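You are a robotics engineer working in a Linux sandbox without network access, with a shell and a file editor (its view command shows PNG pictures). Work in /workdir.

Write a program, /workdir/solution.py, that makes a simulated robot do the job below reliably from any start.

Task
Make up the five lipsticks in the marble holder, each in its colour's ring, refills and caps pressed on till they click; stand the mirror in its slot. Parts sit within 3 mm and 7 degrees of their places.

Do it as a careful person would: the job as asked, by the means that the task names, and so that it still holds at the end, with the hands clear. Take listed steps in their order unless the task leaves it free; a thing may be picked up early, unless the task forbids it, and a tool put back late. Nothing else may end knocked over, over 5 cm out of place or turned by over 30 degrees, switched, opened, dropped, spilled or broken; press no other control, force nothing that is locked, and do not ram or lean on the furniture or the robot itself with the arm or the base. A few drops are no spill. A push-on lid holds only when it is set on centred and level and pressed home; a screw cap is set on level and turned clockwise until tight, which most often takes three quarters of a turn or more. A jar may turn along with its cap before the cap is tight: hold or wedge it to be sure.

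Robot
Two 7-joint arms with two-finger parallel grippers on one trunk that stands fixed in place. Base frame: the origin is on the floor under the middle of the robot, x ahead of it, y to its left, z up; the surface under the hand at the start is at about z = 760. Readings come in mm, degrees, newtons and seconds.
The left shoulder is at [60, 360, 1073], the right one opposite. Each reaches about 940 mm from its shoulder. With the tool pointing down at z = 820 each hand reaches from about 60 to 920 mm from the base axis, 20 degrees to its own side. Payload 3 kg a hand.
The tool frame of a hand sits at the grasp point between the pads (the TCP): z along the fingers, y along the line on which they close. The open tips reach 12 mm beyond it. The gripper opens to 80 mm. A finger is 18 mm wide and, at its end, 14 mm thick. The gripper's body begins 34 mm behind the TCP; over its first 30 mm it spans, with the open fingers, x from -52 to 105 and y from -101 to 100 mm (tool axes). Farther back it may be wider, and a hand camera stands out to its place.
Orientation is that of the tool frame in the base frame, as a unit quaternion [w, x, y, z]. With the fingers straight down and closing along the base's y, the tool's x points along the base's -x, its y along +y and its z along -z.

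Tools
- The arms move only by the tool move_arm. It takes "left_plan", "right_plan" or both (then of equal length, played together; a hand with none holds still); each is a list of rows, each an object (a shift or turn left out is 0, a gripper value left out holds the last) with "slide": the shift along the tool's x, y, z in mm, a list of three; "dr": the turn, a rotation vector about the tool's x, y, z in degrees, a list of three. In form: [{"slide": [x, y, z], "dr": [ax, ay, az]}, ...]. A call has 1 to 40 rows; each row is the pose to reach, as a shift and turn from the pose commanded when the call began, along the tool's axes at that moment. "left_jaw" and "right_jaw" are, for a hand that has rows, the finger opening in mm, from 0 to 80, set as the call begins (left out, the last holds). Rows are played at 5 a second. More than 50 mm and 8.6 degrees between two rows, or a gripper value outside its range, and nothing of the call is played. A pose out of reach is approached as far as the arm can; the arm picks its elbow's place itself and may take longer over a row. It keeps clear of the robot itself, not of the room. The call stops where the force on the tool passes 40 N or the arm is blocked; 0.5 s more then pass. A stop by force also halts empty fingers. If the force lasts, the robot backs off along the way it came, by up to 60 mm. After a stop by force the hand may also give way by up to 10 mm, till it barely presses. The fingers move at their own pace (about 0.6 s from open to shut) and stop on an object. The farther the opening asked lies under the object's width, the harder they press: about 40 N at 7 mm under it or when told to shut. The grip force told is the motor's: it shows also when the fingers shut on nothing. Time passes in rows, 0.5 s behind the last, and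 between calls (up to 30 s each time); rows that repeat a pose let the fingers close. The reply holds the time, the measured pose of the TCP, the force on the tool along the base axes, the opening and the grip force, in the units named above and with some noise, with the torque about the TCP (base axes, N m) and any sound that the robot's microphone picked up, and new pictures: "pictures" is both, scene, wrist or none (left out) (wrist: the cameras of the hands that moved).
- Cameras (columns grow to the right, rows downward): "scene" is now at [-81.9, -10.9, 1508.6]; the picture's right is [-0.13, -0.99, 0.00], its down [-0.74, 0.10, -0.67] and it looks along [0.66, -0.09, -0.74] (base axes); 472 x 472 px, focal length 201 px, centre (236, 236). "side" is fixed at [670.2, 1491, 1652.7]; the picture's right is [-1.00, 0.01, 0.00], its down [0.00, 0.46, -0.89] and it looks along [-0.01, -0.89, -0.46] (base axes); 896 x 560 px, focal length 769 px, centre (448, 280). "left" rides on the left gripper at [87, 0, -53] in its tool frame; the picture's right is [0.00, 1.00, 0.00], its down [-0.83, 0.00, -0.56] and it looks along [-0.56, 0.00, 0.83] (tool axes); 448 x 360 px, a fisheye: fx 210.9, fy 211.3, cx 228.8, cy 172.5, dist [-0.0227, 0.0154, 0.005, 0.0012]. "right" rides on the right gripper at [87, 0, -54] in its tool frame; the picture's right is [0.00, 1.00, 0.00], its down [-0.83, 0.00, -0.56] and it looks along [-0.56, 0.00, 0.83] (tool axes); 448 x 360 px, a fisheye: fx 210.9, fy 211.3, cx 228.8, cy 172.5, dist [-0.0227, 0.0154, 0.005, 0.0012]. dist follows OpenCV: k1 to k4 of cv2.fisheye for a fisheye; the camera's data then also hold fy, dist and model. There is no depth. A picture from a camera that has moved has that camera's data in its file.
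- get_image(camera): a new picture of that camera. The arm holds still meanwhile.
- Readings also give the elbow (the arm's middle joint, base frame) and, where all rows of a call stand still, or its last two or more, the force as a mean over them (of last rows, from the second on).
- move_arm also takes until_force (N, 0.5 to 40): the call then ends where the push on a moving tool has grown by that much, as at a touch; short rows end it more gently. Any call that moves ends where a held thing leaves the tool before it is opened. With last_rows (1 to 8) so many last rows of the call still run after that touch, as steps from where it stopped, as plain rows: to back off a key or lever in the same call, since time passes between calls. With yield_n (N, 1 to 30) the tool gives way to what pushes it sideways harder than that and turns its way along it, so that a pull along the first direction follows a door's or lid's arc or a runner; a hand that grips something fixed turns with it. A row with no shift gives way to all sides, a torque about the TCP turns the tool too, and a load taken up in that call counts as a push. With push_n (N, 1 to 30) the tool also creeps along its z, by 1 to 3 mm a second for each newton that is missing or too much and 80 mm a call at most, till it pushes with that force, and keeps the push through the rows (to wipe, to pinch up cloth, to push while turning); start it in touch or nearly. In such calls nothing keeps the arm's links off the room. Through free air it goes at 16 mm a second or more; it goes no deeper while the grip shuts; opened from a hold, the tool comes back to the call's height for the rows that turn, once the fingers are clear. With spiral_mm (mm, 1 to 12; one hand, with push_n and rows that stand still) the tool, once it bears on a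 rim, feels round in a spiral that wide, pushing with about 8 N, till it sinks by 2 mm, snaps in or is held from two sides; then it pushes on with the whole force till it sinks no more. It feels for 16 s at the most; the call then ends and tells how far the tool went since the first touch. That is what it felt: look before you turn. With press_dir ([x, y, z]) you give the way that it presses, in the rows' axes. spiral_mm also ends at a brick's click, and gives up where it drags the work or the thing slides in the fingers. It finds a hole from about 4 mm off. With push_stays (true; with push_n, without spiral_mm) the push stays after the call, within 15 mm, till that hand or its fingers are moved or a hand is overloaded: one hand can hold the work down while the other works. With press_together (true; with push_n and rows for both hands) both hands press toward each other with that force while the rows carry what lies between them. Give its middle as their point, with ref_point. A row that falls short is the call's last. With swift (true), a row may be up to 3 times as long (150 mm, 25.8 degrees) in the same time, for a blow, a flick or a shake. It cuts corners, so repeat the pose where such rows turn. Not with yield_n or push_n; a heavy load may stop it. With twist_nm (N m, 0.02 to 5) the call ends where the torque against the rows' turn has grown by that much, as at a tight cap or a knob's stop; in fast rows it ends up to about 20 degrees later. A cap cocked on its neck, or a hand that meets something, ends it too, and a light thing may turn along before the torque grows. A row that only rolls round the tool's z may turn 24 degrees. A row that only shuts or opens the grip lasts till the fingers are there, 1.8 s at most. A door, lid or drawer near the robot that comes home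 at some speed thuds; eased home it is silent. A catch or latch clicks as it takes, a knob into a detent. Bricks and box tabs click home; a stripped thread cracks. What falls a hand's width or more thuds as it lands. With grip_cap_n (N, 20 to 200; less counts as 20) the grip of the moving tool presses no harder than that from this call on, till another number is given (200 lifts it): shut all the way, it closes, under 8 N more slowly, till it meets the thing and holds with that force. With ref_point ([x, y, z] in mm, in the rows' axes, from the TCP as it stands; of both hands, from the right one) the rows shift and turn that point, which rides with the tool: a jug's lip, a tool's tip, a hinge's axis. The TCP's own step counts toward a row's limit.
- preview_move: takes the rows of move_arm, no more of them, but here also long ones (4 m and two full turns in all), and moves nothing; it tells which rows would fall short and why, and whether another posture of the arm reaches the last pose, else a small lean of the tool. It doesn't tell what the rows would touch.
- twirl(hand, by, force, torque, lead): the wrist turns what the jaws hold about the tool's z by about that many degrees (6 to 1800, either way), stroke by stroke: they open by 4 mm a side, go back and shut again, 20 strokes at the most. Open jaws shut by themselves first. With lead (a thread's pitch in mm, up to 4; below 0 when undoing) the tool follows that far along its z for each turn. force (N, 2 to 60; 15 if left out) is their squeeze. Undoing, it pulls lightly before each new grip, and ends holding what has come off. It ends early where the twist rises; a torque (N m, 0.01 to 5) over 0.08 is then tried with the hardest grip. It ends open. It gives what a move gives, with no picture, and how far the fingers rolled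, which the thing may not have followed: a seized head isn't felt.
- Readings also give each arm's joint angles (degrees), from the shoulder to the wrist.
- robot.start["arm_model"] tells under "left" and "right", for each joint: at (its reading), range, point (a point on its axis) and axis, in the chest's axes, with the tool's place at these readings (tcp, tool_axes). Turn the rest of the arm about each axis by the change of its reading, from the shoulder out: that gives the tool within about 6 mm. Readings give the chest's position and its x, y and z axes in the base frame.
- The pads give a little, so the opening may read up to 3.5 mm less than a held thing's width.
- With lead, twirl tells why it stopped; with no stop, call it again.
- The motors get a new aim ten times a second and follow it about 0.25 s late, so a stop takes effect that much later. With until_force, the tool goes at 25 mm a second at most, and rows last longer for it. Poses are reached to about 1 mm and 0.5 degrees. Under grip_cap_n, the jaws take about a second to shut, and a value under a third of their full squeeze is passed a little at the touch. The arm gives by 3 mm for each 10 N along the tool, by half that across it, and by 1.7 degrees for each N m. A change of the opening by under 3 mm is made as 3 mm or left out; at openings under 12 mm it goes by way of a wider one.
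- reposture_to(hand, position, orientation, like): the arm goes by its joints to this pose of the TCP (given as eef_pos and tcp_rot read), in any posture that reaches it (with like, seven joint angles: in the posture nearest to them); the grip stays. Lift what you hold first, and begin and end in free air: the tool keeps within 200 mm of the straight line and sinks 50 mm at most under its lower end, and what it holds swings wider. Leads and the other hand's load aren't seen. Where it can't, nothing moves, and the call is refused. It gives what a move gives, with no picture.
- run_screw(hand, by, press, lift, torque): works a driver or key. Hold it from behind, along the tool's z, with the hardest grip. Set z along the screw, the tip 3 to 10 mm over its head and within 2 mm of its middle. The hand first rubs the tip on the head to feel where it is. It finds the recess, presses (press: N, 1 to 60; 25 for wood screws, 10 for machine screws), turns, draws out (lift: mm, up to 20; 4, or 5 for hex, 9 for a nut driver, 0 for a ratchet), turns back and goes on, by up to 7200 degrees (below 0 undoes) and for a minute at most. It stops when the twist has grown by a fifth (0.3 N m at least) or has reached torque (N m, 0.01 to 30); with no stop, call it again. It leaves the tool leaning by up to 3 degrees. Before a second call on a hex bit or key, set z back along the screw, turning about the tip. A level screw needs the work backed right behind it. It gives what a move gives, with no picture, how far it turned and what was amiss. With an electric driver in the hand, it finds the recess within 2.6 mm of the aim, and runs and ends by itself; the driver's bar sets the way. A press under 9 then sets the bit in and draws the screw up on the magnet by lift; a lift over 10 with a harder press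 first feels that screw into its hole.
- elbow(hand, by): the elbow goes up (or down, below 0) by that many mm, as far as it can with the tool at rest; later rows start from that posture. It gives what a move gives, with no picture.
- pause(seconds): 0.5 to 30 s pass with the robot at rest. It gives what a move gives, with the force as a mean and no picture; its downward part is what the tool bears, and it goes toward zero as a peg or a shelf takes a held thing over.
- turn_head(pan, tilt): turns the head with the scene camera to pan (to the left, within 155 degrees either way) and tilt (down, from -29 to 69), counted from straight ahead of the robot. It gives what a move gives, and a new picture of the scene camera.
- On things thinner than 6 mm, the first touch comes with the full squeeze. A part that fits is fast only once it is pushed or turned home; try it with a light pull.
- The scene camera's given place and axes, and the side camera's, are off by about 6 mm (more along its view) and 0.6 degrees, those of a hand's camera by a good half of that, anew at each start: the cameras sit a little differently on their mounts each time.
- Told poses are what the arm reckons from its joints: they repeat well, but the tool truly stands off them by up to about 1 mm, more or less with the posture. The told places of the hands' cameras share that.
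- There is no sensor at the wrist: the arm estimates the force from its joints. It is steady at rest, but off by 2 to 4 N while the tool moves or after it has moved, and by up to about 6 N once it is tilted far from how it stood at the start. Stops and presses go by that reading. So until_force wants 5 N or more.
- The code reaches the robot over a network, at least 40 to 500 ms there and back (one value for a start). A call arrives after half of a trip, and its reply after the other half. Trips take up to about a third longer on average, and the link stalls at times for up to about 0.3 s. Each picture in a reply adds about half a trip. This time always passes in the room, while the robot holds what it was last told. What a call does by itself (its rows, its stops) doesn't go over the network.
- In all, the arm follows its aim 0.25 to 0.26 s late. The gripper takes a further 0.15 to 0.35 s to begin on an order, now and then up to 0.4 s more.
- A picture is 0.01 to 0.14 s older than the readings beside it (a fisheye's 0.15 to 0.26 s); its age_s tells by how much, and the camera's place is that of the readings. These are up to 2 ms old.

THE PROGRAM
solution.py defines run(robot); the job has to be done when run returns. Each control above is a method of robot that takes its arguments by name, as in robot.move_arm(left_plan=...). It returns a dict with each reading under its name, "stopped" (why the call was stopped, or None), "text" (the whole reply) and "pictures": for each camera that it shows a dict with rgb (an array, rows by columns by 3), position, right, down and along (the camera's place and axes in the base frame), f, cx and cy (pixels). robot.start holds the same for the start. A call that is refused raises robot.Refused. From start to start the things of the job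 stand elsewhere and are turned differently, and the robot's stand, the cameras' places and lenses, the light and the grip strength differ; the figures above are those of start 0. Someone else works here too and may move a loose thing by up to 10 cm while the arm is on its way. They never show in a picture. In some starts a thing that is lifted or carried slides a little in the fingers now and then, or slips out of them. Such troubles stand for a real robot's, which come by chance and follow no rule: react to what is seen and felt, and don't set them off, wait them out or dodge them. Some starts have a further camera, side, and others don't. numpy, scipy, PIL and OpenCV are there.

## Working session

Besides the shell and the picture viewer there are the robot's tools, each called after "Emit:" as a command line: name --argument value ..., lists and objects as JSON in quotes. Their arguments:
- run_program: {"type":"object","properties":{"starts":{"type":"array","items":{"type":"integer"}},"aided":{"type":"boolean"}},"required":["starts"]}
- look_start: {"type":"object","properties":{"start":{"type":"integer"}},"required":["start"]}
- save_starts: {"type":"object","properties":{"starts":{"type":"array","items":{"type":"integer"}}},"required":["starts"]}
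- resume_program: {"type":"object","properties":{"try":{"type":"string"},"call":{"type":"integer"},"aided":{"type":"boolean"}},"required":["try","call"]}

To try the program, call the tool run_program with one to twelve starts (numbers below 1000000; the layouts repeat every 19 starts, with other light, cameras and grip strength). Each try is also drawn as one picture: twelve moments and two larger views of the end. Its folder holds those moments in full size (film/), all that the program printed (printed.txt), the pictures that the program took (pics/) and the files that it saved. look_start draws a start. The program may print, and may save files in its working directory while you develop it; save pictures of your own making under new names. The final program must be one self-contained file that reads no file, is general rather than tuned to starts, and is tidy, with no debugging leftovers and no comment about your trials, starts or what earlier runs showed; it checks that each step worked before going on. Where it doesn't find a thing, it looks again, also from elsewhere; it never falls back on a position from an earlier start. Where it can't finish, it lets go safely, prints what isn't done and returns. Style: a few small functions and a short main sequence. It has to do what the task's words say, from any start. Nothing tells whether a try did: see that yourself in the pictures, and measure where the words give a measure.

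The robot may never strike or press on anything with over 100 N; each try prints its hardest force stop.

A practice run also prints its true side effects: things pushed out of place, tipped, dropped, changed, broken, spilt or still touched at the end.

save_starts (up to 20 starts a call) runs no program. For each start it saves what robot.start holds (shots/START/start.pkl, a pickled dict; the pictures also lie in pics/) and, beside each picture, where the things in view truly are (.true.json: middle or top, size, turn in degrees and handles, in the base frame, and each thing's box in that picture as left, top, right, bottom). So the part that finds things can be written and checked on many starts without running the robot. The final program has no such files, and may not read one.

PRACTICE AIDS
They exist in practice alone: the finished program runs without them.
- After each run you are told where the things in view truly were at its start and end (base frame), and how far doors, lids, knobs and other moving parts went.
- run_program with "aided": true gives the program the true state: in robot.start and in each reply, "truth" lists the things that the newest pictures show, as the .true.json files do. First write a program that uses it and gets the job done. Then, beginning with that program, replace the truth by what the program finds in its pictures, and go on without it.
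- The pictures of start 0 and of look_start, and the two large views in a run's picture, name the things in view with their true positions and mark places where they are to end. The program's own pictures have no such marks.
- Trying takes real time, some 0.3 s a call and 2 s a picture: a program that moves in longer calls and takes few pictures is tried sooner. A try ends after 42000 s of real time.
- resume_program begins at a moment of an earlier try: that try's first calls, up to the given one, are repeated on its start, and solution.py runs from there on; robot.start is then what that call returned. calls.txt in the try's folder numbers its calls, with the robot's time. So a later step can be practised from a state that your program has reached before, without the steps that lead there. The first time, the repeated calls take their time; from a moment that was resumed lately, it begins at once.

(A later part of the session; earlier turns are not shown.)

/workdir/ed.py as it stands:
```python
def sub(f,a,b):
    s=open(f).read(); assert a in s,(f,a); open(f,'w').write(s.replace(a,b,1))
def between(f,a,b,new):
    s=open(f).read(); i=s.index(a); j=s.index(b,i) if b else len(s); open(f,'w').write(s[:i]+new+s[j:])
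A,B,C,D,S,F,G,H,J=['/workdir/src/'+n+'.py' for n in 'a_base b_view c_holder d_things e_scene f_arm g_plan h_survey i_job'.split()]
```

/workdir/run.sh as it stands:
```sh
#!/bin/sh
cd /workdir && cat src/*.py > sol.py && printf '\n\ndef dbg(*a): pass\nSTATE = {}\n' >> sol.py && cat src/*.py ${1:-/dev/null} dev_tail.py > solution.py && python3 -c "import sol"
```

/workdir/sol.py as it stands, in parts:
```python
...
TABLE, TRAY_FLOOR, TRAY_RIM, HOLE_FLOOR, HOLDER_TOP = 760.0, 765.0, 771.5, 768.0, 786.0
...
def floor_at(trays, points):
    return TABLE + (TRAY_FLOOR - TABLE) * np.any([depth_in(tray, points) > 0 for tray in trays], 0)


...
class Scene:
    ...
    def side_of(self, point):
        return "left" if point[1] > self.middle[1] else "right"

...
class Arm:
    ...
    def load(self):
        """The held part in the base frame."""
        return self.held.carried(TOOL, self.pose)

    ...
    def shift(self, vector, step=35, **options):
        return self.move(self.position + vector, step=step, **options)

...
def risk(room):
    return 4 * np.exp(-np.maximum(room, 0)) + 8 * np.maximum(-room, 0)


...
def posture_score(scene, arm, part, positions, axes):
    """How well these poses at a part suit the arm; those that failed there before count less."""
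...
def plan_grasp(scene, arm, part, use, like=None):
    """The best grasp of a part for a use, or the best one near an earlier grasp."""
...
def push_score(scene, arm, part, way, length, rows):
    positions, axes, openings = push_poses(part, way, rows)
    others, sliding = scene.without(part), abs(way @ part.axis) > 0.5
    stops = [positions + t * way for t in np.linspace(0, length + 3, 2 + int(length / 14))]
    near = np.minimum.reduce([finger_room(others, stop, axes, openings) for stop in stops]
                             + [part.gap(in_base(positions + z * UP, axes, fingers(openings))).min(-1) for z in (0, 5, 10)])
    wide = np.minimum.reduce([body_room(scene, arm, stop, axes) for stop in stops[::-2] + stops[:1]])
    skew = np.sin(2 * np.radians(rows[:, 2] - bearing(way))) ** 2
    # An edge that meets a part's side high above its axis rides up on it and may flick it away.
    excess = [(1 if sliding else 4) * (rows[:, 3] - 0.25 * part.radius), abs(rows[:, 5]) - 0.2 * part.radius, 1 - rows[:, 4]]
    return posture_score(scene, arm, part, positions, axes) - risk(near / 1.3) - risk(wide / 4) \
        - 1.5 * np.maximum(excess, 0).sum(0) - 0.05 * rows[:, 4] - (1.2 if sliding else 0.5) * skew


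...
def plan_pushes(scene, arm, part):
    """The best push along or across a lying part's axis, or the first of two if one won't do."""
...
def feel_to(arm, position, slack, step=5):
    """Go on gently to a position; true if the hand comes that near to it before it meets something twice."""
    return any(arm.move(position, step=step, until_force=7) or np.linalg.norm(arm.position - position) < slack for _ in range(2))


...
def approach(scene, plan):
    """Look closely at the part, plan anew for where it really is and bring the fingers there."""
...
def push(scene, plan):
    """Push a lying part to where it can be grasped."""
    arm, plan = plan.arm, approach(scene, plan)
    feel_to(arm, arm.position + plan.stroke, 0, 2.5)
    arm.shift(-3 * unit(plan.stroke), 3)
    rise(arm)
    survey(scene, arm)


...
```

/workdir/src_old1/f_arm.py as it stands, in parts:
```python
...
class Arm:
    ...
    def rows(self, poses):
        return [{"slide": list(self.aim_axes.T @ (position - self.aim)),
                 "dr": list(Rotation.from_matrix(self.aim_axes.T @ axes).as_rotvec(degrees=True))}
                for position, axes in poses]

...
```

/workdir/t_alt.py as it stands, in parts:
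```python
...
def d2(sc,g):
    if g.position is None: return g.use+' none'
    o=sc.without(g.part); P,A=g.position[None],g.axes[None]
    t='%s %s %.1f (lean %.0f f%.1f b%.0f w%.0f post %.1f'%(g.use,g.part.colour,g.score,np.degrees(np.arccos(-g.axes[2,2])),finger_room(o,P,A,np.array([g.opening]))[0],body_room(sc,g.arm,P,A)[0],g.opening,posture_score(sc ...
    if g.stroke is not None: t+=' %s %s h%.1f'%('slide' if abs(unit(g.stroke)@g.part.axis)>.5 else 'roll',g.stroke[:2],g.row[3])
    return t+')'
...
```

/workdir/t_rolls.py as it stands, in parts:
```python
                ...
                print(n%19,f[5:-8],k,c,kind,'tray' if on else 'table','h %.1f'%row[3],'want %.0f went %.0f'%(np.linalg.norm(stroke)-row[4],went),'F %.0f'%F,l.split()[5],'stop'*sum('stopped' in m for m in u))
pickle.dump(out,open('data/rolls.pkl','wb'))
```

```bash
cd /workdir && export OMP_NUM_THREADS=1 OPENBLAS_NUM_THREADS=1; sed -e 's/if abs(unit(stroke)@p\[.axis.\])<.5:/if abs(unit(stroke)@p["axis"])>=.5:/' -e 's#data/rolls.pkl#data/slides.pkl#' t_rolls.py > t_slides.py && python3 t_slides.py
```

```text
0 022_start38 14 pink refill table h 1.2 want 42 went 40 F 3 -1.82 
0 026_start57 14 pink refill table h -0.7 want 42 went 41 F 2 -1.76 
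1 023_start39 11 pink refill table h 1.8 want 30 went 29 F 1 -0.93 
1 023_start39 14 brown refill table h 1.8 want 42 went 27 F 1 -1.59 
1 023_start39 18 orange refill tray h 0.5 want 42 went 40 F 1 -4.24 
1 023_start39 20 orange refill tray h 2.9 want 56 went 44 F 0 -4.9 
1 026_start58 10 pink refill table h 1.6 want 42 went 43 F 1 -1.07 
1 026_start58 13 brown refill table h 2.0 want 42 went 30 F 1 -1.64 
1 026_start58 16 orange refill tray h -1.2 want 42 went 41 F 4 -4.72 
1 026_start58 17 orange refill tray h 1.6 want 13 went 13 F 3 -3.73 
1 026_start58 20 orange refill tray h 1.7 want 42 went 30 F 2 -2.14 
3 023_start41 14 red refill table h 2.3 want 56 went 45 F 4 -4.29 
3 027_start60 14 red refill table h 2.0 want 56 went 44 F 3 -2.76 
4 026_start61 13 purple refill table h -0.4 want 72 went 72 F 1 -1.44 
5 022_start43 14 purple refill table h 2.0 want 90 went 88 F 1 -1.66 
5 026_start62 14 purple refill table h 0.5 want 90 went 90 F 2 -1.67 
5 030_start100 14 purple refill table h 1.1 want 90 went 89 F 0 -1.67 
6 026_start63 13 orange refill tray h 0.0 want 30 went 28 F 2 -1.81 
6 030_start101 9 orange refill tray h 0.4 want 30 went 28 F 2 -1.87 
6 030_start101 18 brown refill tray h 2.0 want 30 went 19 F 1 -1.53 
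7 027_start64 10 orange refill table h 0.1 want 56 went 39 F 2 -1.23 
7 030_start102 11 orange refill table h 1.4 want 56 went 44 F 2 -1.24 
8 028_start84 13 orange refill table h 1.4 want 8 went 0 F 3 -3.79 
9 028_start85 13 red refill tray h 2.1 want 90 went 16 F 3 -3.93 
9 028_start85 14 red refill tray h 1.7 want 42 went 24 F 4 -6.92 
9 028_start85 15 red refill tray h 0.4 want 42 went 25 F 4 -2.81 
10 027_start67 11 orange refill table h -0.0 want 72 went 56 F 2 -4.53 
12 023_start50 11 pink refill table h 1.5 want 90 went 88 F 5 -1.65 
12 026_start69 12 pink refill table h 1.9 want 90 went 79 F 1 -1.95 
12 034_start107 11 pink refill table h 1.7 want 90 went 84 F 1 -1.66 
13 022_start51 11 red refill tray h 0.5 want 72 went 67 F 2 -4.18 
13 022_start51 14 brown refill table h 2.1 want 72 went 54 F 3 -5.58 stop
13 023_start70 14 red refill tray h 1.1 want 90 went 85 F 4 -3.21 
13 028_start89 15 pink refill table h 1.9 want 20 went 18 F 4 -4.42 
13 028_start89 16 pink refill table h 1.6 want 20 went 18 F 3 -4.15 
13 028_start89 21 red refill tray h 2.0 want 56 went 56 F 3 -5.51 
13 034_start108 9 brown refill table h 2.1 want 20 went 12 F 2 -3.82 
13 034_start108 13 red refill tray h 2.0 want 90 went 36 F 4 -2.78 stopstop
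13 034_start108 14 red refill tray h 2.0 want 56 went 47 F 1 -2.89 
13 034_start108 16 pink refill table h 2.0 want 20 went 19 F 1 -5.01 
13 034_start108 17 pink refill table h 1.3 want 20 went 20 F 3 -3.99 
15 028_start72 17 pink refill table h 1.5 want 30 went 29 F 2 -6.98 
16 022_start35 9 orange refill table h 1.4 want 42 went 42 F 2 -1.16 
16 028_start73 8 orange refill table h 1.1 want 42 went 42 F 1 -1.06 
16 034_start111 10 orange refill table h 0.7 want 42 went 39 F 1 -1.06 
17 022_start36 13 purple refill table h 1.9 want 30 went 21 F 1 -1.15 
17 028_start74 12 purple refill table h 1.2 want 30 went 21 F 1 -1.15 
17 034_start112 13 purple refill table h 2.0 want 30 went 16 F 0 -1.11 
18 028_start75 12 red refill table h 2.0 want 72 went 72 F 1 -3.44 
18 034_start113 12 red refill table h 1.9 want 72 went 73 F 1 -3.97 
```

```bash
cd /workdir && export OMP_NUM_THREADS=1 OPENBLAS_NUM_THREADS=1; cat t_stuck.py | head -60; grep -n "== orange refill\|option orange refill\|TROUBLE" runs/027_start67/log.txt runs/030_start105/log.txt runs/027_start66/log.txt runs/028_start85/log.txt | cut -c1-120 | tail -70
```

```text
# collects the parts that have no fair grasp, each with its scene
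from t_plan import *
def one(s):
    sc=load(s); out=[]
    for kind in PROFILES:
        while sc.due(kind):
            P=[p for c,p in sc.identify(kind).items() if c in sc.due(kind)]; best=None
            for use in('taken','moved'):
                for p in P:
                    g=plan_grasp(sc,ARMS[sc.side_of(p.centre)],p,use if use=='moved' else 'in' if p.axis[2]>.9 else 'passed')
                    if best is None or g.score>best.score: best=g
                    if best.score>FAIR: break
                if best.score>FAIR: break
            p=best.part
            if best.score<FAIR: out.append((s,sc.parts.index(p),copy.deepcopy(sc.parts),list(sc.placed),best.score))
            sc.parts.remove(p); sc.placed.append((kind,p.colour))
    return out
def stuck():
    for s,i,parts,placed,score in pickle.load(open('data/stuck.pkl','rb')):
        sc=load(s); sc.parts,sc.placed=parts,placed
        yield s,sc,parts[i],score
def draw(sc,p,title,k=1.0,R=150):
    cells=at_height(p.centre,0)+grid(np.arange(R,-R,-1/k),np.arange(R,-R,-1/k),[0])[:,:,0]
    idx=np.round((cells[...,:2]-PLOT[0,0,:2])/VOXEL).astype(int); h=sc.heights[idx[...,0].clip(0,PLOT.shape[0]-1),idx[...,1].clip(0,PLOT.shape[1]-1)]
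    im=np.full(cells.shape,235,np.uint8); m=h>0
    im[m]=cv2.applyColorMap((np.clip(h/120,0,1)*255).astype(np.uint8),cv2.COLORMAP_TURBO)[...,::-1][m]
    for t in sc.trays.values(): im[abs(depth_in(t,cells)-2)<2]=90
    for pose,half,corner,top in sc.blocks(): im[depth_in(pose,cells,half,corner)>0]=(150,150,150) if top<800 else 0
    for pose,half,corner,top in sc.blocks():
        if top>800: im[depth_in(pose,cells,half,corner)>0]=0
    for q in sc.parts: im[q.gap(at_level(cells,q.centre[2]))<0]=(255,0,255) if q is p else (0,110,0)
    cv2.putText(im,title,(3,14),0,.45,(0,0,0),1); return im
if __name__=='__main__':
    import multiprocessing as mp
    with mp.Pool(2) as P: out=sum(P.map(one,range(19),1),[])
    pickle.dump(out,open('data/stuck.pkl','wb'))
    geo.save([draw(sc,p,f'{n}: s{s} {p} {q:.0f}',0.8) for n,(s,sc,p,q) in enumerate(stuck())],'v/a.png',8)
runs/030_start105/log.txt:587:TROUBLE no case shows
runs/030_start105/log.txt:635:TROUBLE no case shows
runs/030_start105/log.txt:682:TROUBLE no case shows
runs/030_start105/log.txt:684:  option orange refill passed -15.09
runs/030_start105/log.txt:735:  option orange refill passed -15.09
runs/030_start105/log.txt:788:  option orange refill passed -15.09
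runs/030_start105/log.txt:864:  option orange refill passed -15.09
runs/030_start105/log.txt:865:  option orange refill moved -7.18
runs/030_start105/log.txt:866:  option orange refill pushed -4.61
runs/030_start105/log.txt:867:== orange refill pushed right -4.61 [-10.33   3.46   0.  ]
runs/030_start105/log.txt:901:  option orange refill passed -15.06
runs/030_start105/log.txt:902:  option orange refill moved -5.93
runs/030_start105/log.txt:903:  option orange refill pushed -1.6
runs/030_start105/log.txt:904:== orange refill pushed right -1.6 [-9.87  3.49  0.  ]
runs/030_start105/log.txt:937:  option orange refill passed -14.82
runs/030_start105/log.txt:938:  option orange refill moved -6.98
runs/030_start105/log.txt:939:  option orange refill pushed -2.48
runs/030_start105/log.txt:940:== orange refill pushed right -2.48 [-11.54   4.1    0.  ]
runs/030_start105/log.txt:974:  option orange refill passed -9.47
runs/030_start105/log.txt:975:  option orange refill moved -1.4
runs/030_start105/log.txt:976:== orange refill moved right -1.4 None
runs/030_start105/log.txt:999:  option orange refill passed -1.8
runs/030_start105/log.txt:1000:== orange refill passed right -1.8 None
runs/027_start66/log.txt:286:  option orange refill passed -10.53
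runs/027_start66/log.txt:337:  option orange refill passed -10.53
runs/027_start66/log.txt:340:  option orange refill moved -4.52
runs/027_start66/log.txt:366:  option orange refill passed -10.53
runs/027_start66/log.txt:415:  option orange refill passed -10.53
runs/027_start66/log.txt:417:  option orange refill moved -4.52
runs/027_start66/log.txt:489:  option orange refill passed -10.53
runs/027_start66/log.txt:490:  option orange refill moved -4.52
runs/027_start66/log.txt:491:  option orange refill pushed -3.68
runs/027_start66/log.txt:492:== orange refill pushed right -3.68 [-10.25   3.91   0.  ]
runs/027_start66/log.txt:525:  option orange refill passed -7.07
runs/027_start66/log.txt:526:  option orange refill moved -3.66
runs/027_start66/log.txt:527:== orange refill moved right -3.66 None
runs/027_start66/log.txt:553:  option orange refill passed -1.27
runs/027_start66/log.txt:554:== orange refill passed right -1.27 None
runs/027_start66/log.txt:920:TROUBLE the mirror doesn't meet the slot's rim
runs/027_start66/log.txt:929:TROUBLE the mirror doesn't meet the slot's rim
runs/027_start66/log.txt:936:TROUBLE the mirror doesn't meet the slot's rim
runs/027_start66/log.txt:943:TROUBLE the mirror doesn't meet the slot's rim
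runs/027_start66/log.txt:950:TROUBLE the mirror doesn't meet the slot's rim
runs/027_start66/log.txt:957:TROUBLE the mirror doesn't meet the slot's rim
runs/027_start66/log.txt:964:TROUBLE the mirror doesn't meet the slot's rim
runs/027_start66/log.txt:971:TROUBLE the mirror doesn't meet the slot's rim
runs/027_start66/log.txt:978:TROUBLE the mirror doesn't meet the slot's rim
runs/027_start66/log.txt:985:TROUBLE the mirror doesn't meet the slot's rim
runs/027_start66/log.txt:992:TROUBLE the mirror doesn't meet the slot's rim
runs/027_start66/log.txt:999:TROUBLE the mirror doesn't meet the slot's rim
runs/027_start66/log.txt:1006:TROUBLE the mirror doesn't meet the slot's rim
runs/027_start66/log.txt:1013:TROUBLE the mirror doesn't meet the slot's rim
runs/027_start66/log.txt:1020:TROUBLE the mirror doesn't meet the slot's rim
runs/027_start66/log.txt:1027:TROUBLE the mirror doesn't meet the slot's rim
runs/027_start66/log.txt:1034:TROUBLE the mirror doesn't meet the slot's rim
runs/027_start66/log.txt:1041:TROUBLE the mirror doesn't meet the slot's rim
runs/027_start66/log.txt:1048:TROUBLE the mirror doesn't meet the slot's rim
runs/027_start66/log.txt:1055:TROUBLE the mirror doesn't meet the slot's rim
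runs/028_start85/log.txt:240:TROUBLE the fingers missed the red refill
runs/028_start85/log.txt:290:  option orange refill passed -5.36
runs/028_start85/log.txt:342:  option orange refill passed -5.36
runs/028_start85/log.txt:346:  option orange refill moved -3.83
runs/028_start85/log.txt:373:  option orange refill passed -5.36
runs/028_start85/log.txt:427:  option orange refill passed -5.36
runs/028_start85/log.txt:430:  option orange refill moved -3.83
runs/028_start85/log.txt:507:  option orange refill passed -5.36
runs/028_start85/log.txt:509:  option orange refill moved -3.83
runs/028_start85/log.txt:510:== orange refill moved right -3.83 None
runs/028_start85/log.txt:533:  option orange refill passed -1.78
runs/028_start85/log.txt:534:== orange refill passed right -1.78 None
```

```bash
cd /workdir && export OMP_NUM_THREADS=1 OPENBLAS_NUM_THREADS=1
python3 - <<'E'
from ed import *
sub(G,'''    excess = [(1 if sliding else 4) * (rows[:, 3] - 0.25 * part.radius), abs(rows[:, 5]) - 0.2 * part.radius, 1 - rows[:, 4]]
    return posture_score(scene, arm, part, positions, axes) - risk(near / 1.3) - risk(wide / 4) \\
        - 1.5 * np.maximum(excess, 0).sum(0) - 0.05 * rows[:, 4] - (1.2 if sliding else 0.5) * skew
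''','''    excess = [(1.2 if sliding else 4) * (rows[:, 3] - 0.25 * part.radius), abs(rows[:, 5]) - 0.2 * part.radius, 1 - rows[:, 4]]
    may_roll_off = not sliding and way[0] < -0.3 and floor_at(scene.trays.values(), part.centre) == TABLE
    return posture_score(scene, arm, part, positions, axes) - risk(near / 1.3) - risk(wide / 4) \\
        - 1.5 * np.maximum(excess, 0).sum(0) - 0.05 * rows[:, 4] - (1.2 if sliding else 0.5) * skew - 2 * may_roll_off
''')
sub(J,'''    """Push a lying part to where it can be grasped."""
    arm, plan = plan.arm, approach(scene, plan)
    feel_to(arm, arm.position + plan.stroke, 0, 2.5)
''','''    """Push a lying part to where it can be grasped, or till it jams."""
    arm, plan = plan.arm, approach(scene, plan)
    arm.shift(plan.stroke, 2.5, until_force=7)
''')
E
grep -n "def floor_at" -A3 src/d_things.py; sed -n 110,160p src/f_arm.py
cat src/*.py > sol.py && printf '\n\ndef dbg(*a): pass\nSTATE = {}\n' >> sol.py
cat > t_alt2.py <<'E'
from t_alt import *
cases=pickle.load(open('data/rolls.pkl','rb'))+pickle.load(open('data/slides.pkl','rb'))
cases=[c for c in cases if int(c[0][9:])%19 in (8,9,10,13,15,3,12)]
for name,k,c,kind in cases[int(sys.argv[1])::2]:
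    scene,arms=load(name,k); part=[p for p in scene.parts if p.colour==c and p.kind==kind][0]; arm=arms[scene.side_of(part.centre)]
    print(int(name[9:])%19,name,k,part,'|',' | '.join(d2(scene,g) for g in [plan_grasp(scene,arm,part,'moved'),plan_pushes(scene,arm,part)]),flush=True)
E
(timeout 560 python3 t_alt2.py 0 > v/0.txt &  timeout 560 python3 t_alt2.py 1 > v/1.txt; wait); sort -k1,1n -k2,2 -k3,3n v/0.txt v/1.txt | sed 's/ post [-0-9.]*//g'
```

```text
191:def floor_at(trays, points):
192-    return TABLE + (TRAY_FLOOR - TABLE) * np.any([depth_in(tray, points) > 0 for tray in trays], 0)
193-
194-
        if self.twisted:
            self.reposture(position, axes)

    def path(self, start, end, step):
        """Poses from one pose to another that keep off the shoulder and turn the wrist the way that its range allows."""
        (yaw0, lean0), (yaw1, lean1) = yaw_and_lean(start[1]), yaw_and_lean(end[1])
        yaw0, yaw1 = sum(self.wrist_turn(start[0], yaw0)), sum(self.wrist_turn(end[0], yaw1))
        if abs((yaw1 - yaw0 + 180) % 360 - 180) < 8:
            yaw1 = yaw0 + (yaw1 - yaw0 + 180) % 360 - 180
        turned = np.hypot(yaw1 - yaw0, np.linalg.norm(lean1 - lean0))
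        count = int(np.ceil(max(np.linalg.norm(end[0] - start[0]) / step, turned / 8, 1)))
        poses = [(start[0] + t * (end[0] - start[0]), attitude(yaw0 + t * (yaw1 - yaw0), lean0 + t * (lean1 - lean0)))
                 for t in np.arange(1, count + 1) / count]
        allowed = max(self.cramp(*start), self.cramp(*end), 0)
        return [(position + max(self.cramp(position, axes) - allowed, 0) * self.outward(position), axes)
                for position, axes in poses]

    def plan(self, poses):
        return {f"{self.side}_plan": [{"slide": list(self.axes.T @ (position - self.position)),
                                       "dr": list(Rotation.from_matrix(self.axes.T @ axes).as_rotvec(degrees=True))}
                                      for position, axes in poses]}

    def move(self, position=None, axes=None, step=35, hold=0, jaw=None, **options):
        """Go straight to a pose. True if nothing stopped the hand."""
        end = (self.position if position is None else np.array(position, float), self.axes if axes is None else axes)
        poses = self.path(self.pose, end, step) + [end] * hold
        if jaw is not None:
            options[f"{self.side}_jaw"] = float(np.clip(jaw, 0, 80))
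        for first in range(0, len(poses), 40):
            self.read(self.call("move_arm", **self.plan(poses[first:first + 40]), **options))
            if self.reply["stopped"]:
                return False
        return True

    def go(self, position=None, axes=None, **options):
        """Move through free air, and make sure that the hand got there."""
        position, axes = self.position if position is None else position, self.axes if axes is None else axes
        for _ in range(2):
            if not self.move(position, axes, **options):
                raise Trouble(f"the {self.side} hand was stopped: {self.reply['stopped']}")
            if np.linalg.norm(self.position - position) < 6 and angle_between(self.axes, axes) < 3:
                return
        raise Trouble(f"the {self.side} hand fell short")

    def shift(self, vector, step=35, **options):
        return self.move(self.position + vector, step=step, **options)

    def set_jaw(self, opening):
        if not self.move(hold=4, jaw=opening):
            self.move(hold=4, jaw=opening)

3 023_start41 14 red refill | moved red -6.6 (lean 14 f2.3 b6 w36) | pushed red -4.1 (lean 19 f1.0 b12 w80 slide [55.8 21.5] h2.1)
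3 027_start60 12 red refill | moved red -6.8 (lean 13 f2.0 b6 w34) | pushed red -3.4 (lean 8 f4.5 b12 w80 slide [94.3  2.6] h1.1)
3 027_start60 13 red refill | moved red -6.3 (lean 16 f1.4 b7 w37) | pushed red -3.5 (lean 19 f1.0 b12 w31 roll [-0.3 26.9] h2.0)
8 023_start46 12 orange refill | moved orange -4.9 (lean 23 f1.6 b8 w23) | pushed orange -5.8 (lean 11 f1.8 b10 w74 roll [-9.5  4.5] h2.1)
8 027_start65 12 orange refill | moved orange -5.0 (lean 23 f1.5 b7 w23) | pushed orange -5.9 (lean 10 f1.5 b12 w77 roll [-8.7  4. ] h2.0)
8 028_start84 11 orange refill | moved orange -11.8 (lean 7 f0.7 b12 w31) | pushed orange -6.0 (lean 10 f1.5 b12 w71 roll [-9.  4.] h2.0)
8 028_start84 12 orange refill | moved orange -16.1 (lean 27 f-1.5 b8 w20) | pushed orange -5.8 (lean 12 f1.5 b11 w80 roll [-14.7   6.8] h2.0)
8 028_start84 13 orange refill | moved orange -3.2 (lean 29 f3.0 b8 w22) | pushed orange -3.9 (lean 4 f4.1 b7 w80 slide [ 1.  11.3] h1.7)
8 030_start103 11 orange refill | moved orange -4.7 (lean 22 f1.9 b9 w24) | pushed orange -6.0 (lean 10 f1.5 b12 w72 roll [-9.7  4.5] h1.9)
8 030_start103 12 orange refill | moved orange -3.6 (lean 20 f2.7 b9 w26) | pushed orange -5.4 (lean 12 f2.7 b11 w80 roll [-9.6  4.5] h1.1)
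8 030_start103 13 orange refill | moved orange -16.8 (lean 25 f-1.4 b6 w20) | pushed orange -6.2 (lean 10 f1.3 b11 w68 roll [-13.2   6.4] h2.0)
9 027_start66 11 orange refill | moved orange -4.5 (lean 15 f1.7 b12 w23) | pushed orange -4.2 (lean 24 f3.0 b12 w80 roll [-10.    3.8] h2.0)
9 028_start85 16 red refill | moved red -5.8 (lean 30 f2.7 b6 w33) | pushed red -1.9 (lean 15 f4.5 b12 w80 roll [19.2 73.9] h0.7)
10 030_start105 10 orange refill | moved orange -7.2 (lean 27 f1.1 b12 w32) | pushed orange -8.6 (lean 18 f2.4 b12 w68 slide [ -7.2 -21.4] h1.9)
10 030_start105 11 orange refill | moved orange -5.9 (lean 28 f1.8 b12 w31) | pushed orange -3.5 (lean 3 f4.4 b12 w74 slide [ -8.1 -23. ] h-2.4)
10 030_start105 12 orange refill | moved orange -6.1 (lean 29 f1.7 b12 w31) | pushed orange -3.9 (lean 16 f1.6 b12 w46 roll [-9.3  3.3] h1.9)
12 023_start50 21 purple cap | moved purple -8.3 (lean 17 f4.0 b-0 w58) | pushed purple -5.3 (lean 20 f6.4 b7 w42 slide [-7.5 17.2] h2.6)
12 034_start107 21 purple cap | moved purple -8.9 (lean 20 f4.9 b-1 w48) | pushed purple -6.1 (lean 14 f6.6 b-0 w20 roll [-47.2  -3.5] h2.4)
13 022_start51 12 red refill | moved red -5.8 (lean 12 f1.7 b3 w34) | pushed red -2.3 (lean 24 f5.5 b11 w80 roll [ 5.  60.5] h1.4)
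13 023_start70 10 brown refill | moved brown -7.4 (lean 6 f-0.3 b12 w26) | pushed brown -5.6 (lean 18 f1.7 b12 w54 slide [-12.5 -58.9] h2.1)
13 023_start70 11 brown refill | moved brown -61.6 (lean 16 f1.4 b-26 w24) | pushed none
13 023_start70 16 pink refill | moved pink -11.7 (lean 14 f-0.4 b12 w29) | pushed pink -7.1 (lean 1 f4.3 b12 w74 slide [ -7.6 -33.3] h1.9)
13 023_start70 17 pink refill | moved pink -6.2 (lean 14 f0.9 b6 w20) | pushed pink -5.0 (lean 16 f2.7 b12 w35 slide [ -7.9 -12.6] h1.9)
13 028_start89 9 brown refill | moved brown -7.4 (lean 7 f-0.3 b12 w26) | pushed brown -5.4 (lean 19 f2.5 b12 w21 slide [-11.8 -57.8] h2.0)
13 028_start89 10 brown refill | moved brown -10.8 (lean 9 f-0.7 b12 w24) | pushed brown -0.8 (lean 6 f6.1 b12 w80 slide [  1.8 -13. ] h-0.0)
13 028_start89 11 brown refill | moved brown -5.8 (lean 21 f1.5 b12 w31) | pushed brown -4.4 (lean 8 f7.2 b12 w73 slide [ -2.7 -17.7] h0.0)
13 028_start89 12 brown refill | moved brown -8.1 (lean 27 f-0.4 b12 w26) | pushed brown -4.8 (lean 9 f7.9 b12 w74 slide [ -7.3 -44.6] h1.6)
13 034_start108 8 brown refill | moved brown -8.0 (lean 12 f0.0 b12 w27) | pushed brown -5.4 (lean 20 f2.3 b12 w6 slide [-11.5 -56.5] h2.0)
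13 034_start108 12 red refill | moved red -20.0 (lean 18 f1.7 b-5 w29) | pushed red -4.4 (lean 17 f3.6 b11 w72 roll [ 7.2 14.6] h1.9)
```

```bash
cd /workdir && export OMP_NUM_THREADS=1 OPENBLAS_NUM_THREADS=1; ./run.sh && wc -l solution.py
```

```text
2072 solution.py
```

Emit:
run_program --starts '[141,142,143,146,160,162,165]'

```text
start 141: the program ran to its end; ended at 1615 s after 708 calls; force stops 0; side effects: none; picture: runs/039_start141/film.png
truly, at the start (base frame, mm): lipstick holder middle [485.0, -89.0, 773.0], turned 98.0 degrees; red lipstick case middle [493.0, 326.0, 780.0], turned -133.0 degrees; pink lipstick case middle [546.0, -529.0, 785.0], turned 29.0 degrees; orange lipstick case middle [389.0, 146.0, 785.0], turned -35.0 degrees; purple lipstick case middle [486.0, -406.0, 785.0], turned 89.0 degrees; brown lipstick case middle [389.0, 228.0, 785.0], turned 172.0 degrees; two-sided mirror middle [529.0, -423.0, 807.0], turned -91.0 degrees; red lipstick refill middle [489.0, -443.0, 773.0], turned -22.0 degrees; pink lipstick refill middle [414.0, 276.0, 773.0], turned -35.0 degrees; orange lipstick refill middle [357.0, -524.0, 768.0], turned 83.0 degrees; purple lipstick refill middle [517.0, 82.0, 788.0], turned -47.0 degrees; brown lipstick refill middle [448.0, 131.0, 773.0], turned 31.0 degrees; red lipstick cap middle [436.0, 76.0, 776.0], turned -97.0 degrees; pink lipstick cap middle [459.0, -523.0, 776.0], turned 171.0 degrees; orange lipstick cap middle [486.0, 139.0, 776.0], turned 57.0 degrees; purple lipstick cap middle [458.0, -325.0, 776.0], turned -154.0 degrees
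truly, at the end (base frame, mm): lipstick holder middle [485.0, -89.0, 773.0], turned 98.0 degrees; red lipstick case middle [508.0, -174.0, 788.0], turned 155.0 degrees; pink lipstick case middle [502.0, -131.0, 788.0], turned -132.0 degrees; orange lipstick case middle [495.0, -87.0, 788.0], turned 19.0 degrees; purple lipstick case middle [489.0, -44.0, 788.0], turned 27.0 degrees; brown lipstick case middle [483.0, 0.0, 788.0], turned -138.0 degrees; two-sided mirror middle [455.0, -94.0, 810.0], turned -82.0 degrees; red lipstick refill middle [508.0, -174.0, 822.0], turned -177.0 degrees; pink lipstick refill middle [502.0, -131.0, 822.0], turned -156.0 degrees; orange lipstick refill middle [495.0, -87.0, 822.0], turned -175.0 degrees; purple lipstick refill middle [489.0, -44.0, 822.0], turned -8.0 degrees; brown lipstick refill middle [483.0, 0.0, 822.0], turned -114.0 degrees; red lipstick cap middle [508.0, -174.0, 825.0], turned 124.0 degrees; pink lipstick cap middle [502.0, -131.0, 825.0], turned -147.0 degrees; orange lipstick cap middle [495.0, -87.0, 825.0], turned -174.0 degrees; purple lipstick cap middle [489.0, -44.0, 825.0], turned -173.0 degrees
Trouble: the fingers missed the pink refill.
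The five lipsticks are made up and the mirror is in its slot.

start 142: the program ran to its end; ended at 1431 s after 656 calls; force stops 0; side effects: none; picture: runs/039_start142/film.png
truly, at the start (base frame, mm): lipstick holder middle [688.0, -59.0, 773.0], turned -78.0 degrees; red lipstick case middle [764.0, 102.0, 780.0], turned 42.0 degrees; pink lipstick case middle [722.0, -311.0, 785.0], turned -1.0 degrees; orange lipstick case middle [695.0, 208.0, 785.0], turned 60.0 degrees; purple lipstick case middle [660.0, -457.0, 785.0], turned -62.0 degrees; brown lipstick case middle [789.0, 322.0, 785.0], turned -33.0 degrees; two-sided mirror middle [773.0, -349.0, 807.0], turned -89.0 degrees; red lipstick refill middle [694.0, -388.0, 773.0], turned 52.0 degrees; pink lipstick refill middle [605.0, 242.0, 768.0], turned 154.0 degrees; orange lipstick refill middle [610.0, -426.0, 768.0], turned 70.0 degrees; purple lipstick refill middle [678.0, 313.0, 773.0], turned -73.0 degrees; brown lipstick refill middle [818.0, 116.0, 768.0], turned 3.0 degrees; red lipstick cap middle [613.0, 384.0, 771.0], turned 86.0 degrees; pink lipstick cap middle [674.0, -250.0, 776.0], turned -18.0 degrees; orange lipstick cap middle [696.0, 264.0, 776.0], turned 9.0 degrees; purple lipstick cap middle [669.0, -313.0, 776.0], turned -116.0 degrees
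truly, at the end (base frame, mm): lipstick holder middle [688.0, -59.0, 773.0], turned -78.0 degrees; red lipstick case middle [660.0, 25.0, 788.0], turned -19.0 degrees; pink lipstick case middle [668.0, -17.0, 788.0], turned -66.0 degrees; orange lipstick case middle [679.0, -61.0, 788.0], turned -9.0 degrees; purple lipstick case middle [687.0, -103.0, 788.0], turned -33.0 degrees; brown lipstick case middle [697.0, -147.0, 788.0], turned -126.0 degrees; two-sided mirror middle [718.0, -53.0, 810.0], turned -78.0 degrees; red lipstick refill middle [660.0, 25.0, 822.0], turned -176.0 degrees; pink lipstick refill middle [668.0, -17.0, 822.0], turned -162.0 degrees; orange lipstick refill middle [679.0, -61.0, 822.0], turned -154.0 degrees; purple lipstick refill middle [687.0, -103.0, 822.0], turned 178.0 degrees; brown lipstick refill middle [697.0, -147.0, 822.0], turned -163.0 degrees; red lipstick cap middle [660.0, 25.0, 825.0], turned 157.0 degrees; pink lipstick cap middle [668.0, -17.0, 825.0], turned -165.0 degrees; orange lipstick cap middle [679.0, -61.0, 825.0], turned 180.0 degrees; purple lipstick cap middle [687.0, -103.0, 825.0], turned 64.0 degrees
The five lipsticks are made up and the mirror is in its slot.

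start 143: the program ran to its end; ended at 1937 s after 817 calls; force stops 0; side effects: none; picture: runs/039_start143/film.png
truly, at the start (base frame, mm): lipstick holder middle [515.0, -104.0, 773.0], turned -102.0 degrees; red lipstick case middle [518.0, 299.0, 785.0], turned 165.0 degrees; pink lipstick case middle [497.0, -293.0, 780.0], turned 1.0 degrees; orange lipstick case middle [634.0, 244.0, 778.0], turned -152.0 degrees; purple lipstick case middle [486.0, -482.0, 785.0], turned 145.0 degrees; brown lipstick case middle [438.0, 143.0, 785.0], turned -169.0 degrees; two-sided mirror middle [568.0, -430.0, 807.0], turned -90.0 degrees; red lipstick refill middle [533.0, -441.0, 773.0], turned 38.0 degrees; pink lipstick refill middle [583.0, 154.0, 773.0], turned -163.0 degrees; orange lipstick refill middle [407.0, -471.0, 768.0], turned 164.0 degrees; purple lipstick refill middle [500.0, 183.0, 773.0], turned 165.0 degrees; brown lipstick refill middle [524.0, 236.0, 773.0], turned 107.0 degrees; red lipstick cap middle [585.0, 97.0, 776.0], turned -86.0 degrees; pink lipstick cap middle [454.0, -322.0, 776.0], turned -180.0 degrees; orange lipstick cap middle [535.0, 136.0, 776.0], turned 150.0 degrees; purple lipstick cap middle [549.0, -352.0, 776.0], turned -127.0 degrees
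truly, at the end (base frame, mm): lipstick holder middle [515.0, -104.0, 773.0], turned -102.0 degrees; red lipstick case middle [524.0, -16.0, 788.0], turned 69.0 degrees; pink lipstick case middle [514.0, -59.0, 788.0], turned 49.0 degrees; orange lipstick case middle [506.0, -102.0, 788.0], turned -159.0 degrees; purple lipstick case middle [495.0, -144.0, 788.0], turned 156.0 degrees; brown lipstick case middle [486.0, -188.0, 788.0], turned -136.0 degrees; two-sided mirror middle [546.0, -111.0, 810.0], turned -102.0 degrees; red lipstick refill middle [524.0, -16.0, 822.0], turned 159.0 degrees; pink lipstick refill middle [514.0, -59.0, 822.0], turned 157.0 degrees; orange lipstick refill middle [506.0, -102.0, 822.0], turned -19.0 degrees; purple lipstick refill middle [495.0, -144.0, 822.0], turned 176.0 degrees; brown lipstick refill middle [486.0, -188.0, 822.0], turned 177.0 degrees; red lipstick cap middle [524.0, -16.0, 825.0], turned 170.0 degrees; pink lipstick cap middle [514.0, -59.0, 825.0], turned 170.0 degrees; orange lipstick cap middle [506.0, -102.0, 825.0], turned 172.0 degrees; purple lipstick cap middle [495.0, -144.0, 825.0], turned 23.0 degrees
Trouble: the orange case has swung so far in the fingers that the hands would meet.
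Trouble: the fingers missed the red refill.
The five lipsticks are made up and the mirror is in its slot.

start 146: the program ran to its end; ended at 2197 s after 840 calls; force stops 0; side effects: none; picture: runs/039_start146/film.png
truly, at the start (base frame, mm): lipstick holder middle [449.0, 65.0, 773.0], turned -11.0 degrees; red lipstick case middle [451.0, 313.0, 785.0], turned -46.0 degrees; pink lipstick case middle [388.0, -248.0, 785.0], turned 114.0 degrees; orange lipstick case middle [408.0, 249.0, 785.0], turned 150.0 degrees; purple lipstick case middle [442.0, -242.0, 785.0], turned 155.0 degrees; brown lipstick case middle [447.0, 360.0, 785.0], turned 78.0 degrees; two-sided mirror middle [504.0, -303.0, 807.0], turned -95.0 degrees; red lipstick refill middle [480.0, -412.0, 773.0], turned -115.0 degrees; pink lipstick refill middle [352.0, 316.0, 768.0], turned 168.0 degrees; orange lipstick refill middle [574.0, -323.0, 768.0], turned 32.0 degrees; purple lipstick refill middle [568.0, 416.0, 768.0], turned -67.0 degrees; brown lipstick refill middle [361.0, 236.0, 768.0], turned 97.0 degrees; red lipstick cap middle [518.0, 370.0, 792.0], turned -90.0 degrees; pink lipstick cap middle [437.0, -371.0, 776.0], turned -105.0 degrees; orange lipstick cap middle [472.0, 269.0, 776.0], turned -10.0 degrees; purple lipstick cap middle [502.0, -210.0, 776.0], turned -145.0 degrees
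truly, at the end (base frame, mm): lipstick holder middle [449.0, 65.0, 773.0], turned -11.0 degrees; red lipstick case middle [361.0, 73.0, 788.0], turned 74.0 degrees; pink lipstick case middle [405.0, 65.0, 788.0], turned -84.0 degrees; orange lipstick case middle [447.0, 55.0, 788.0], turned 146.0 degrees; purple lipstick case middle [490.0, 47.0, 788.0], turned -23.0 degrees; brown lipstick case middle [534.0, 39.0, 788.0], turned 112.0 degrees; two-sided mirror middle [456.0, 95.0, 810.0], turned -11.0 degrees; red lipstick refill middle [361.0, 73.0, 822.0], turned -161.0 degrees; pink lipstick refill middle [405.0, 65.0, 822.0], turned -43.0 degrees; orange lipstick refill middle [447.0, 55.0, 822.0], turned -111.0 degrees; purple lipstick refill middle [490.0, 47.0, 822.0], turned -88.0 degrees; brown lipstick refill middle [534.0, 39.0, 822.0], turned -49.0 degrees; red lipstick cap middle [361.0, 73.0, 825.0], turned -50.0 degrees; pink lipstick cap middle [405.0, 65.0, 825.0], turned 140.0 degrees; orange lipstick cap middle [447.0, 55.0, 825.0], turned -100.0 degrees; purple lipstick cap middle [490.0, 47.0, 825.0], turned -130.0 degrees
The five lipsticks are made up and the mirror is in its slot.

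start 160: the program ran to its end; ended at 1828 s after 741 calls; force stops 0; side effects: none; picture: runs/039_start160/film.png
truly, at the start (base frame, mm): lipstick holder middle [485.0, -89.0, 773.0], turned 98.0 degrees; red lipstick case middle [493.0, 326.0, 780.0], turned -133.0 degrees; pink lipstick case middle [546.0, -529.0, 785.0], turned 29.0 degrees; orange lipstick case middle [389.0, 146.0, 785.0], turned -35.0 degrees; purple lipstick case middle [486.0, -406.0, 785.0], turned 89.0 degrees; brown lipstick case middle [389.0, 228.0, 785.0], turned 172.0 degrees; two-sided mirror middle [529.0, -423.0, 807.0], turned -91.0 degrees; red lipstick refill middle [489.0, -443.0, 773.0], turned -22.0 degrees; pink lipstick refill middle [414.0, 276.0, 773.0], turned -35.0 degrees; orange lipstick refill middle [357.0, -524.0, 768.0], turned 83.0 degrees; purple lipstick refill middle [517.0, 82.0, 788.0], turned -47.0 degrees; brown lipstick refill middle [448.0, 131.0, 773.0], turned 31.0 degrees; red lipstick cap middle [436.0, 76.0, 776.0], turned -97.0 degrees; pink lipstick cap middle [459.0, -523.0, 776.0], turned 171.0 degrees; orange lipstick cap middle [486.0, 139.0, 776.0], turned 57.0 degrees; purple lipstick cap middle [458.0, -325.0, 776.0], turned -154.0 degrees
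truly, at the end (base frame, mm): lipstick holder middle [486.0, -89.0, 773.0], turned 98.0 degrees; red lipstick case middle [509.0, -174.0, 788.0], turned 158.0 degrees; pink lipstick case middle [502.0, -130.0, 788.0], turned -134.0 degrees; orange lipstick case middle [495.0, -87.0, 788.0], turned 19.0 degrees; purple lipstick case middle [490.0, -44.0, 788.0], turned 25.0 degrees; brown lipstick case middle [483.0, 1.0, 788.0], turned -138.0 degrees; two-sided mirror middle [455.0, -93.0, 810.0], turned -82.0 degrees; pink lipstick refill middle [502.0, -130.0, 822.0], turned -178.0 degrees; orange lipstick refill middle [495.0, -87.0, 822.0], turned 85.0 degrees; purple lipstick refill middle [490.0, -44.0, 822.0], turned -6.0 degrees; brown lipstick refill middle [483.0, 1.0, 822.0], turned -109.0 degrees; red lipstick cap middle [509.0, -174.0, 825.0], turned 130.0 degrees; pink lipstick cap middle [502.0, -130.0, 825.0], turned -169.0 degrees; orange lipstick cap middle [495.0, -87.0, 825.0], turned -174.0 degrees; purple lipstick cap middle [490.0, -44.0, 825.0], turned -178.0 degrees; brown lipstick cap middle [483.0, 1.0, 825.0], turned -170.0 degrees
Trouble: the fingers missed the red case.
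The five lipsticks are made up and the mirror is in its slot.

start 162: the program ran to its end; ended at 2302 s after 854 calls; force stops 0; side effects: none; picture: runs/039_start162/film.png
truly, at the start (base frame, mm): lipstick holder middle [515.0, -104.0, 773.0], turned -102.0 degrees; red lipstick case middle [518.0, 299.0, 785.0], turned 165.0 degrees; pink lipstick case middle [497.0, -293.0, 780.0], turned 1.0 degrees; orange lipstick case middle [634.0, 244.0, 778.0], turned -152.0 degrees; purple lipstick case middle [486.0, -482.0, 785.0], turned 145.0 degrees; brown lipstick case middle [438.0, 143.0, 785.0], turned -169.0 degrees; two-sided mirror middle [568.0, -430.0, 807.0], turned -90.0 degrees; red lipstick refill middle [533.0, -441.0, 773.0], turned 38.0 degrees; pink lipstick refill middle [583.0, 154.0, 773.0], turned -163.0 degrees; orange lipstick refill middle [407.0, -471.0, 768.0], turned 164.0 degrees; purple lipstick refill middle [500.0, 183.0, 773.0], turned 165.0 degrees; brown lipstick refill middle [524.0, 236.0, 773.0], turned 107.0 degrees; red lipstick cap middle [585.0, 97.0, 776.0], turned -86.0 degrees; pink lipstick cap middle [454.0, -322.0, 776.0], turned -180.0 degrees; orange lipstick cap middle [535.0, 136.0, 776.0], turned 150.0 degrees; purple lipstick cap middle [549.0, -352.0, 776.0], turned -127.0 degrees
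truly, at the end (base frame, mm): lipstick holder middle [515.0, -104.0, 773.0], turned -102.0 degrees; red lipstick case middle [524.0, -16.0, 788.0], turned 74.0 degrees; pink lipstick case middle [514.0, -58.0, 788.0], turned 51.0 degrees; orange lipstick case middle [505.0, -102.0, 788.0], turned 177.0 degrees; purple lipstick case middle [496.0, -144.0, 788.0], turned 158.0 degrees; brown lipstick case middle [487.0, -188.0, 788.0], turned -139.0 degrees; two-sided mirror middle [545.0, -110.0, 810.0], turned -102.0 degrees; red lipstick refill middle [524.0, -16.0, 822.0], turned 45.0 degrees; pink lipstick refill middle [514.0, -58.0, 822.0], turned 155.0 degrees; orange lipstick refill middle [505.0, -102.0, 822.0], turned -175.0 degrees; purple lipstick refill middle [496.0, -144.0, 822.0], turned 176.0 degrees; brown lipstick refill middle [487.0, -188.0, 822.0], turned 175.0 degrees; red lipstick cap middle [524.0, -16.0, 825.0], turned 171.0 degrees; pink lipstick cap middle [514.0, -58.0, 825.0], turned 168.0 degrees; orange lipstick cap middle [505.0, -102.0, 825.0], turned 174.0 degrees; purple lipstick cap middle [496.0, -144.0, 825.0], turned 19.0 degrees
Trouble: the red refill sits too deep in the fingers.
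Trouble: the fingers missed the brown cap.
The five lipsticks are made up and the mirror is in its slot.

start 165: the program ran to its end; ended at 3166 s after 1077 calls; force stops 0; side effects: none; picture: runs/039_start165/film.png
truly, at the start (base frame, mm): lipstick holder middle [449.0, 65.0, 773.0], turned -11.0 degrees; red lipstick case middle [451.0, 313.0, 785.0], turned -46.0 degrees; pink lipstick case middle [388.0, -248.0, 785.0], turned 114.0 degrees; orange lipstick case middle [408.0, 249.0, 785.0], turned 150.0 degrees; purple lipstick case middle [442.0, -242.0, 785.0], turned 155.0 degrees; brown lipstick case middle [447.0, 360.0, 785.0], turned 78.0 degrees; two-sided mirror middle [504.0, -303.0, 807.0], turned -95.0 degrees; red lipstick refill middle [480.0, -412.0, 773.0], turned -115.0 degrees; pink lipstick refill middle [352.0, 316.0, 768.0], turned 168.0 degrees; orange lipstick refill middle [574.0, -323.0, 768.0], turned 32.0 degrees; purple lipstick refill middle [568.0, 416.0, 768.0], turned -67.0 degrees; brown lipstick refill middle [361.0, 236.0, 768.0], turned 97.0 degrees; red lipstick cap middle [518.0, 370.0, 792.0], turned -90.0 degrees; pink lipstick cap middle [437.0, -371.0, 776.0], turned -105.0 degrees; orange lipstick cap middle [472.0, 269.0, 776.0], turned -10.0 degrees; purple lipstick cap middle [502.0, -210.0, 776.0], turned -145.0 degrees
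truly, at the end (base frame, mm): lipstick holder middle [450.0, 66.0, 773.0], turned -12.0 degrees; red lipstick case middle [361.0, 74.0, 788.0], turned 73.0 degrees; pink lipstick case middle [404.0, 65.0, 788.0], turned -88.0 degrees; orange lipstick case middle [447.0, 56.0, 788.0], turned 144.0 degrees; purple lipstick case middle [491.0, 47.0, 788.0], turned -45.0 degrees; brown lipstick case middle [534.0, 39.0, 788.0], turned 115.0 degrees; two-sided mirror middle [455.0, 96.0, 810.0], turned -12.0 degrees; red lipstick refill middle [361.0, 74.0, 822.0], turned -44.0 degrees; pink lipstick refill middle [404.0, 65.0, 822.0], turned 39.0 degrees; orange lipstick refill middle [447.0, 56.0, 822.0], turned -113.0 degrees; purple lipstick refill middle [491.0, 47.0, 822.0], turned -71.0 degrees; brown lipstick refill middle [534.0, 39.0, 822.0], turned -115.0 degrees; red lipstick cap middle [361.0, 74.0, 825.0], turned -50.0 degrees; pink lipstick cap middle [404.0, 65.0, 825.0], turned 80.0 degrees; orange lipstick cap middle [447.0, 56.0, 825.0], turned -105.0 degrees; purple lipstick cap middle [491.0, 47.0, 825.0], turned -130.0 degrees
Trouble: the purple refill doesn't go in.
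Trouble: the pink cap slipped.
Trouble: the pink refill slipped.
Trouble: there is no room for the fingers at the red refill.
Trouble: there is no room for the fingers at the red refill.
Trouble: there is no room for the fingers at the red refill.
The five lipsticks are made up and the mirror is in its slot.
```

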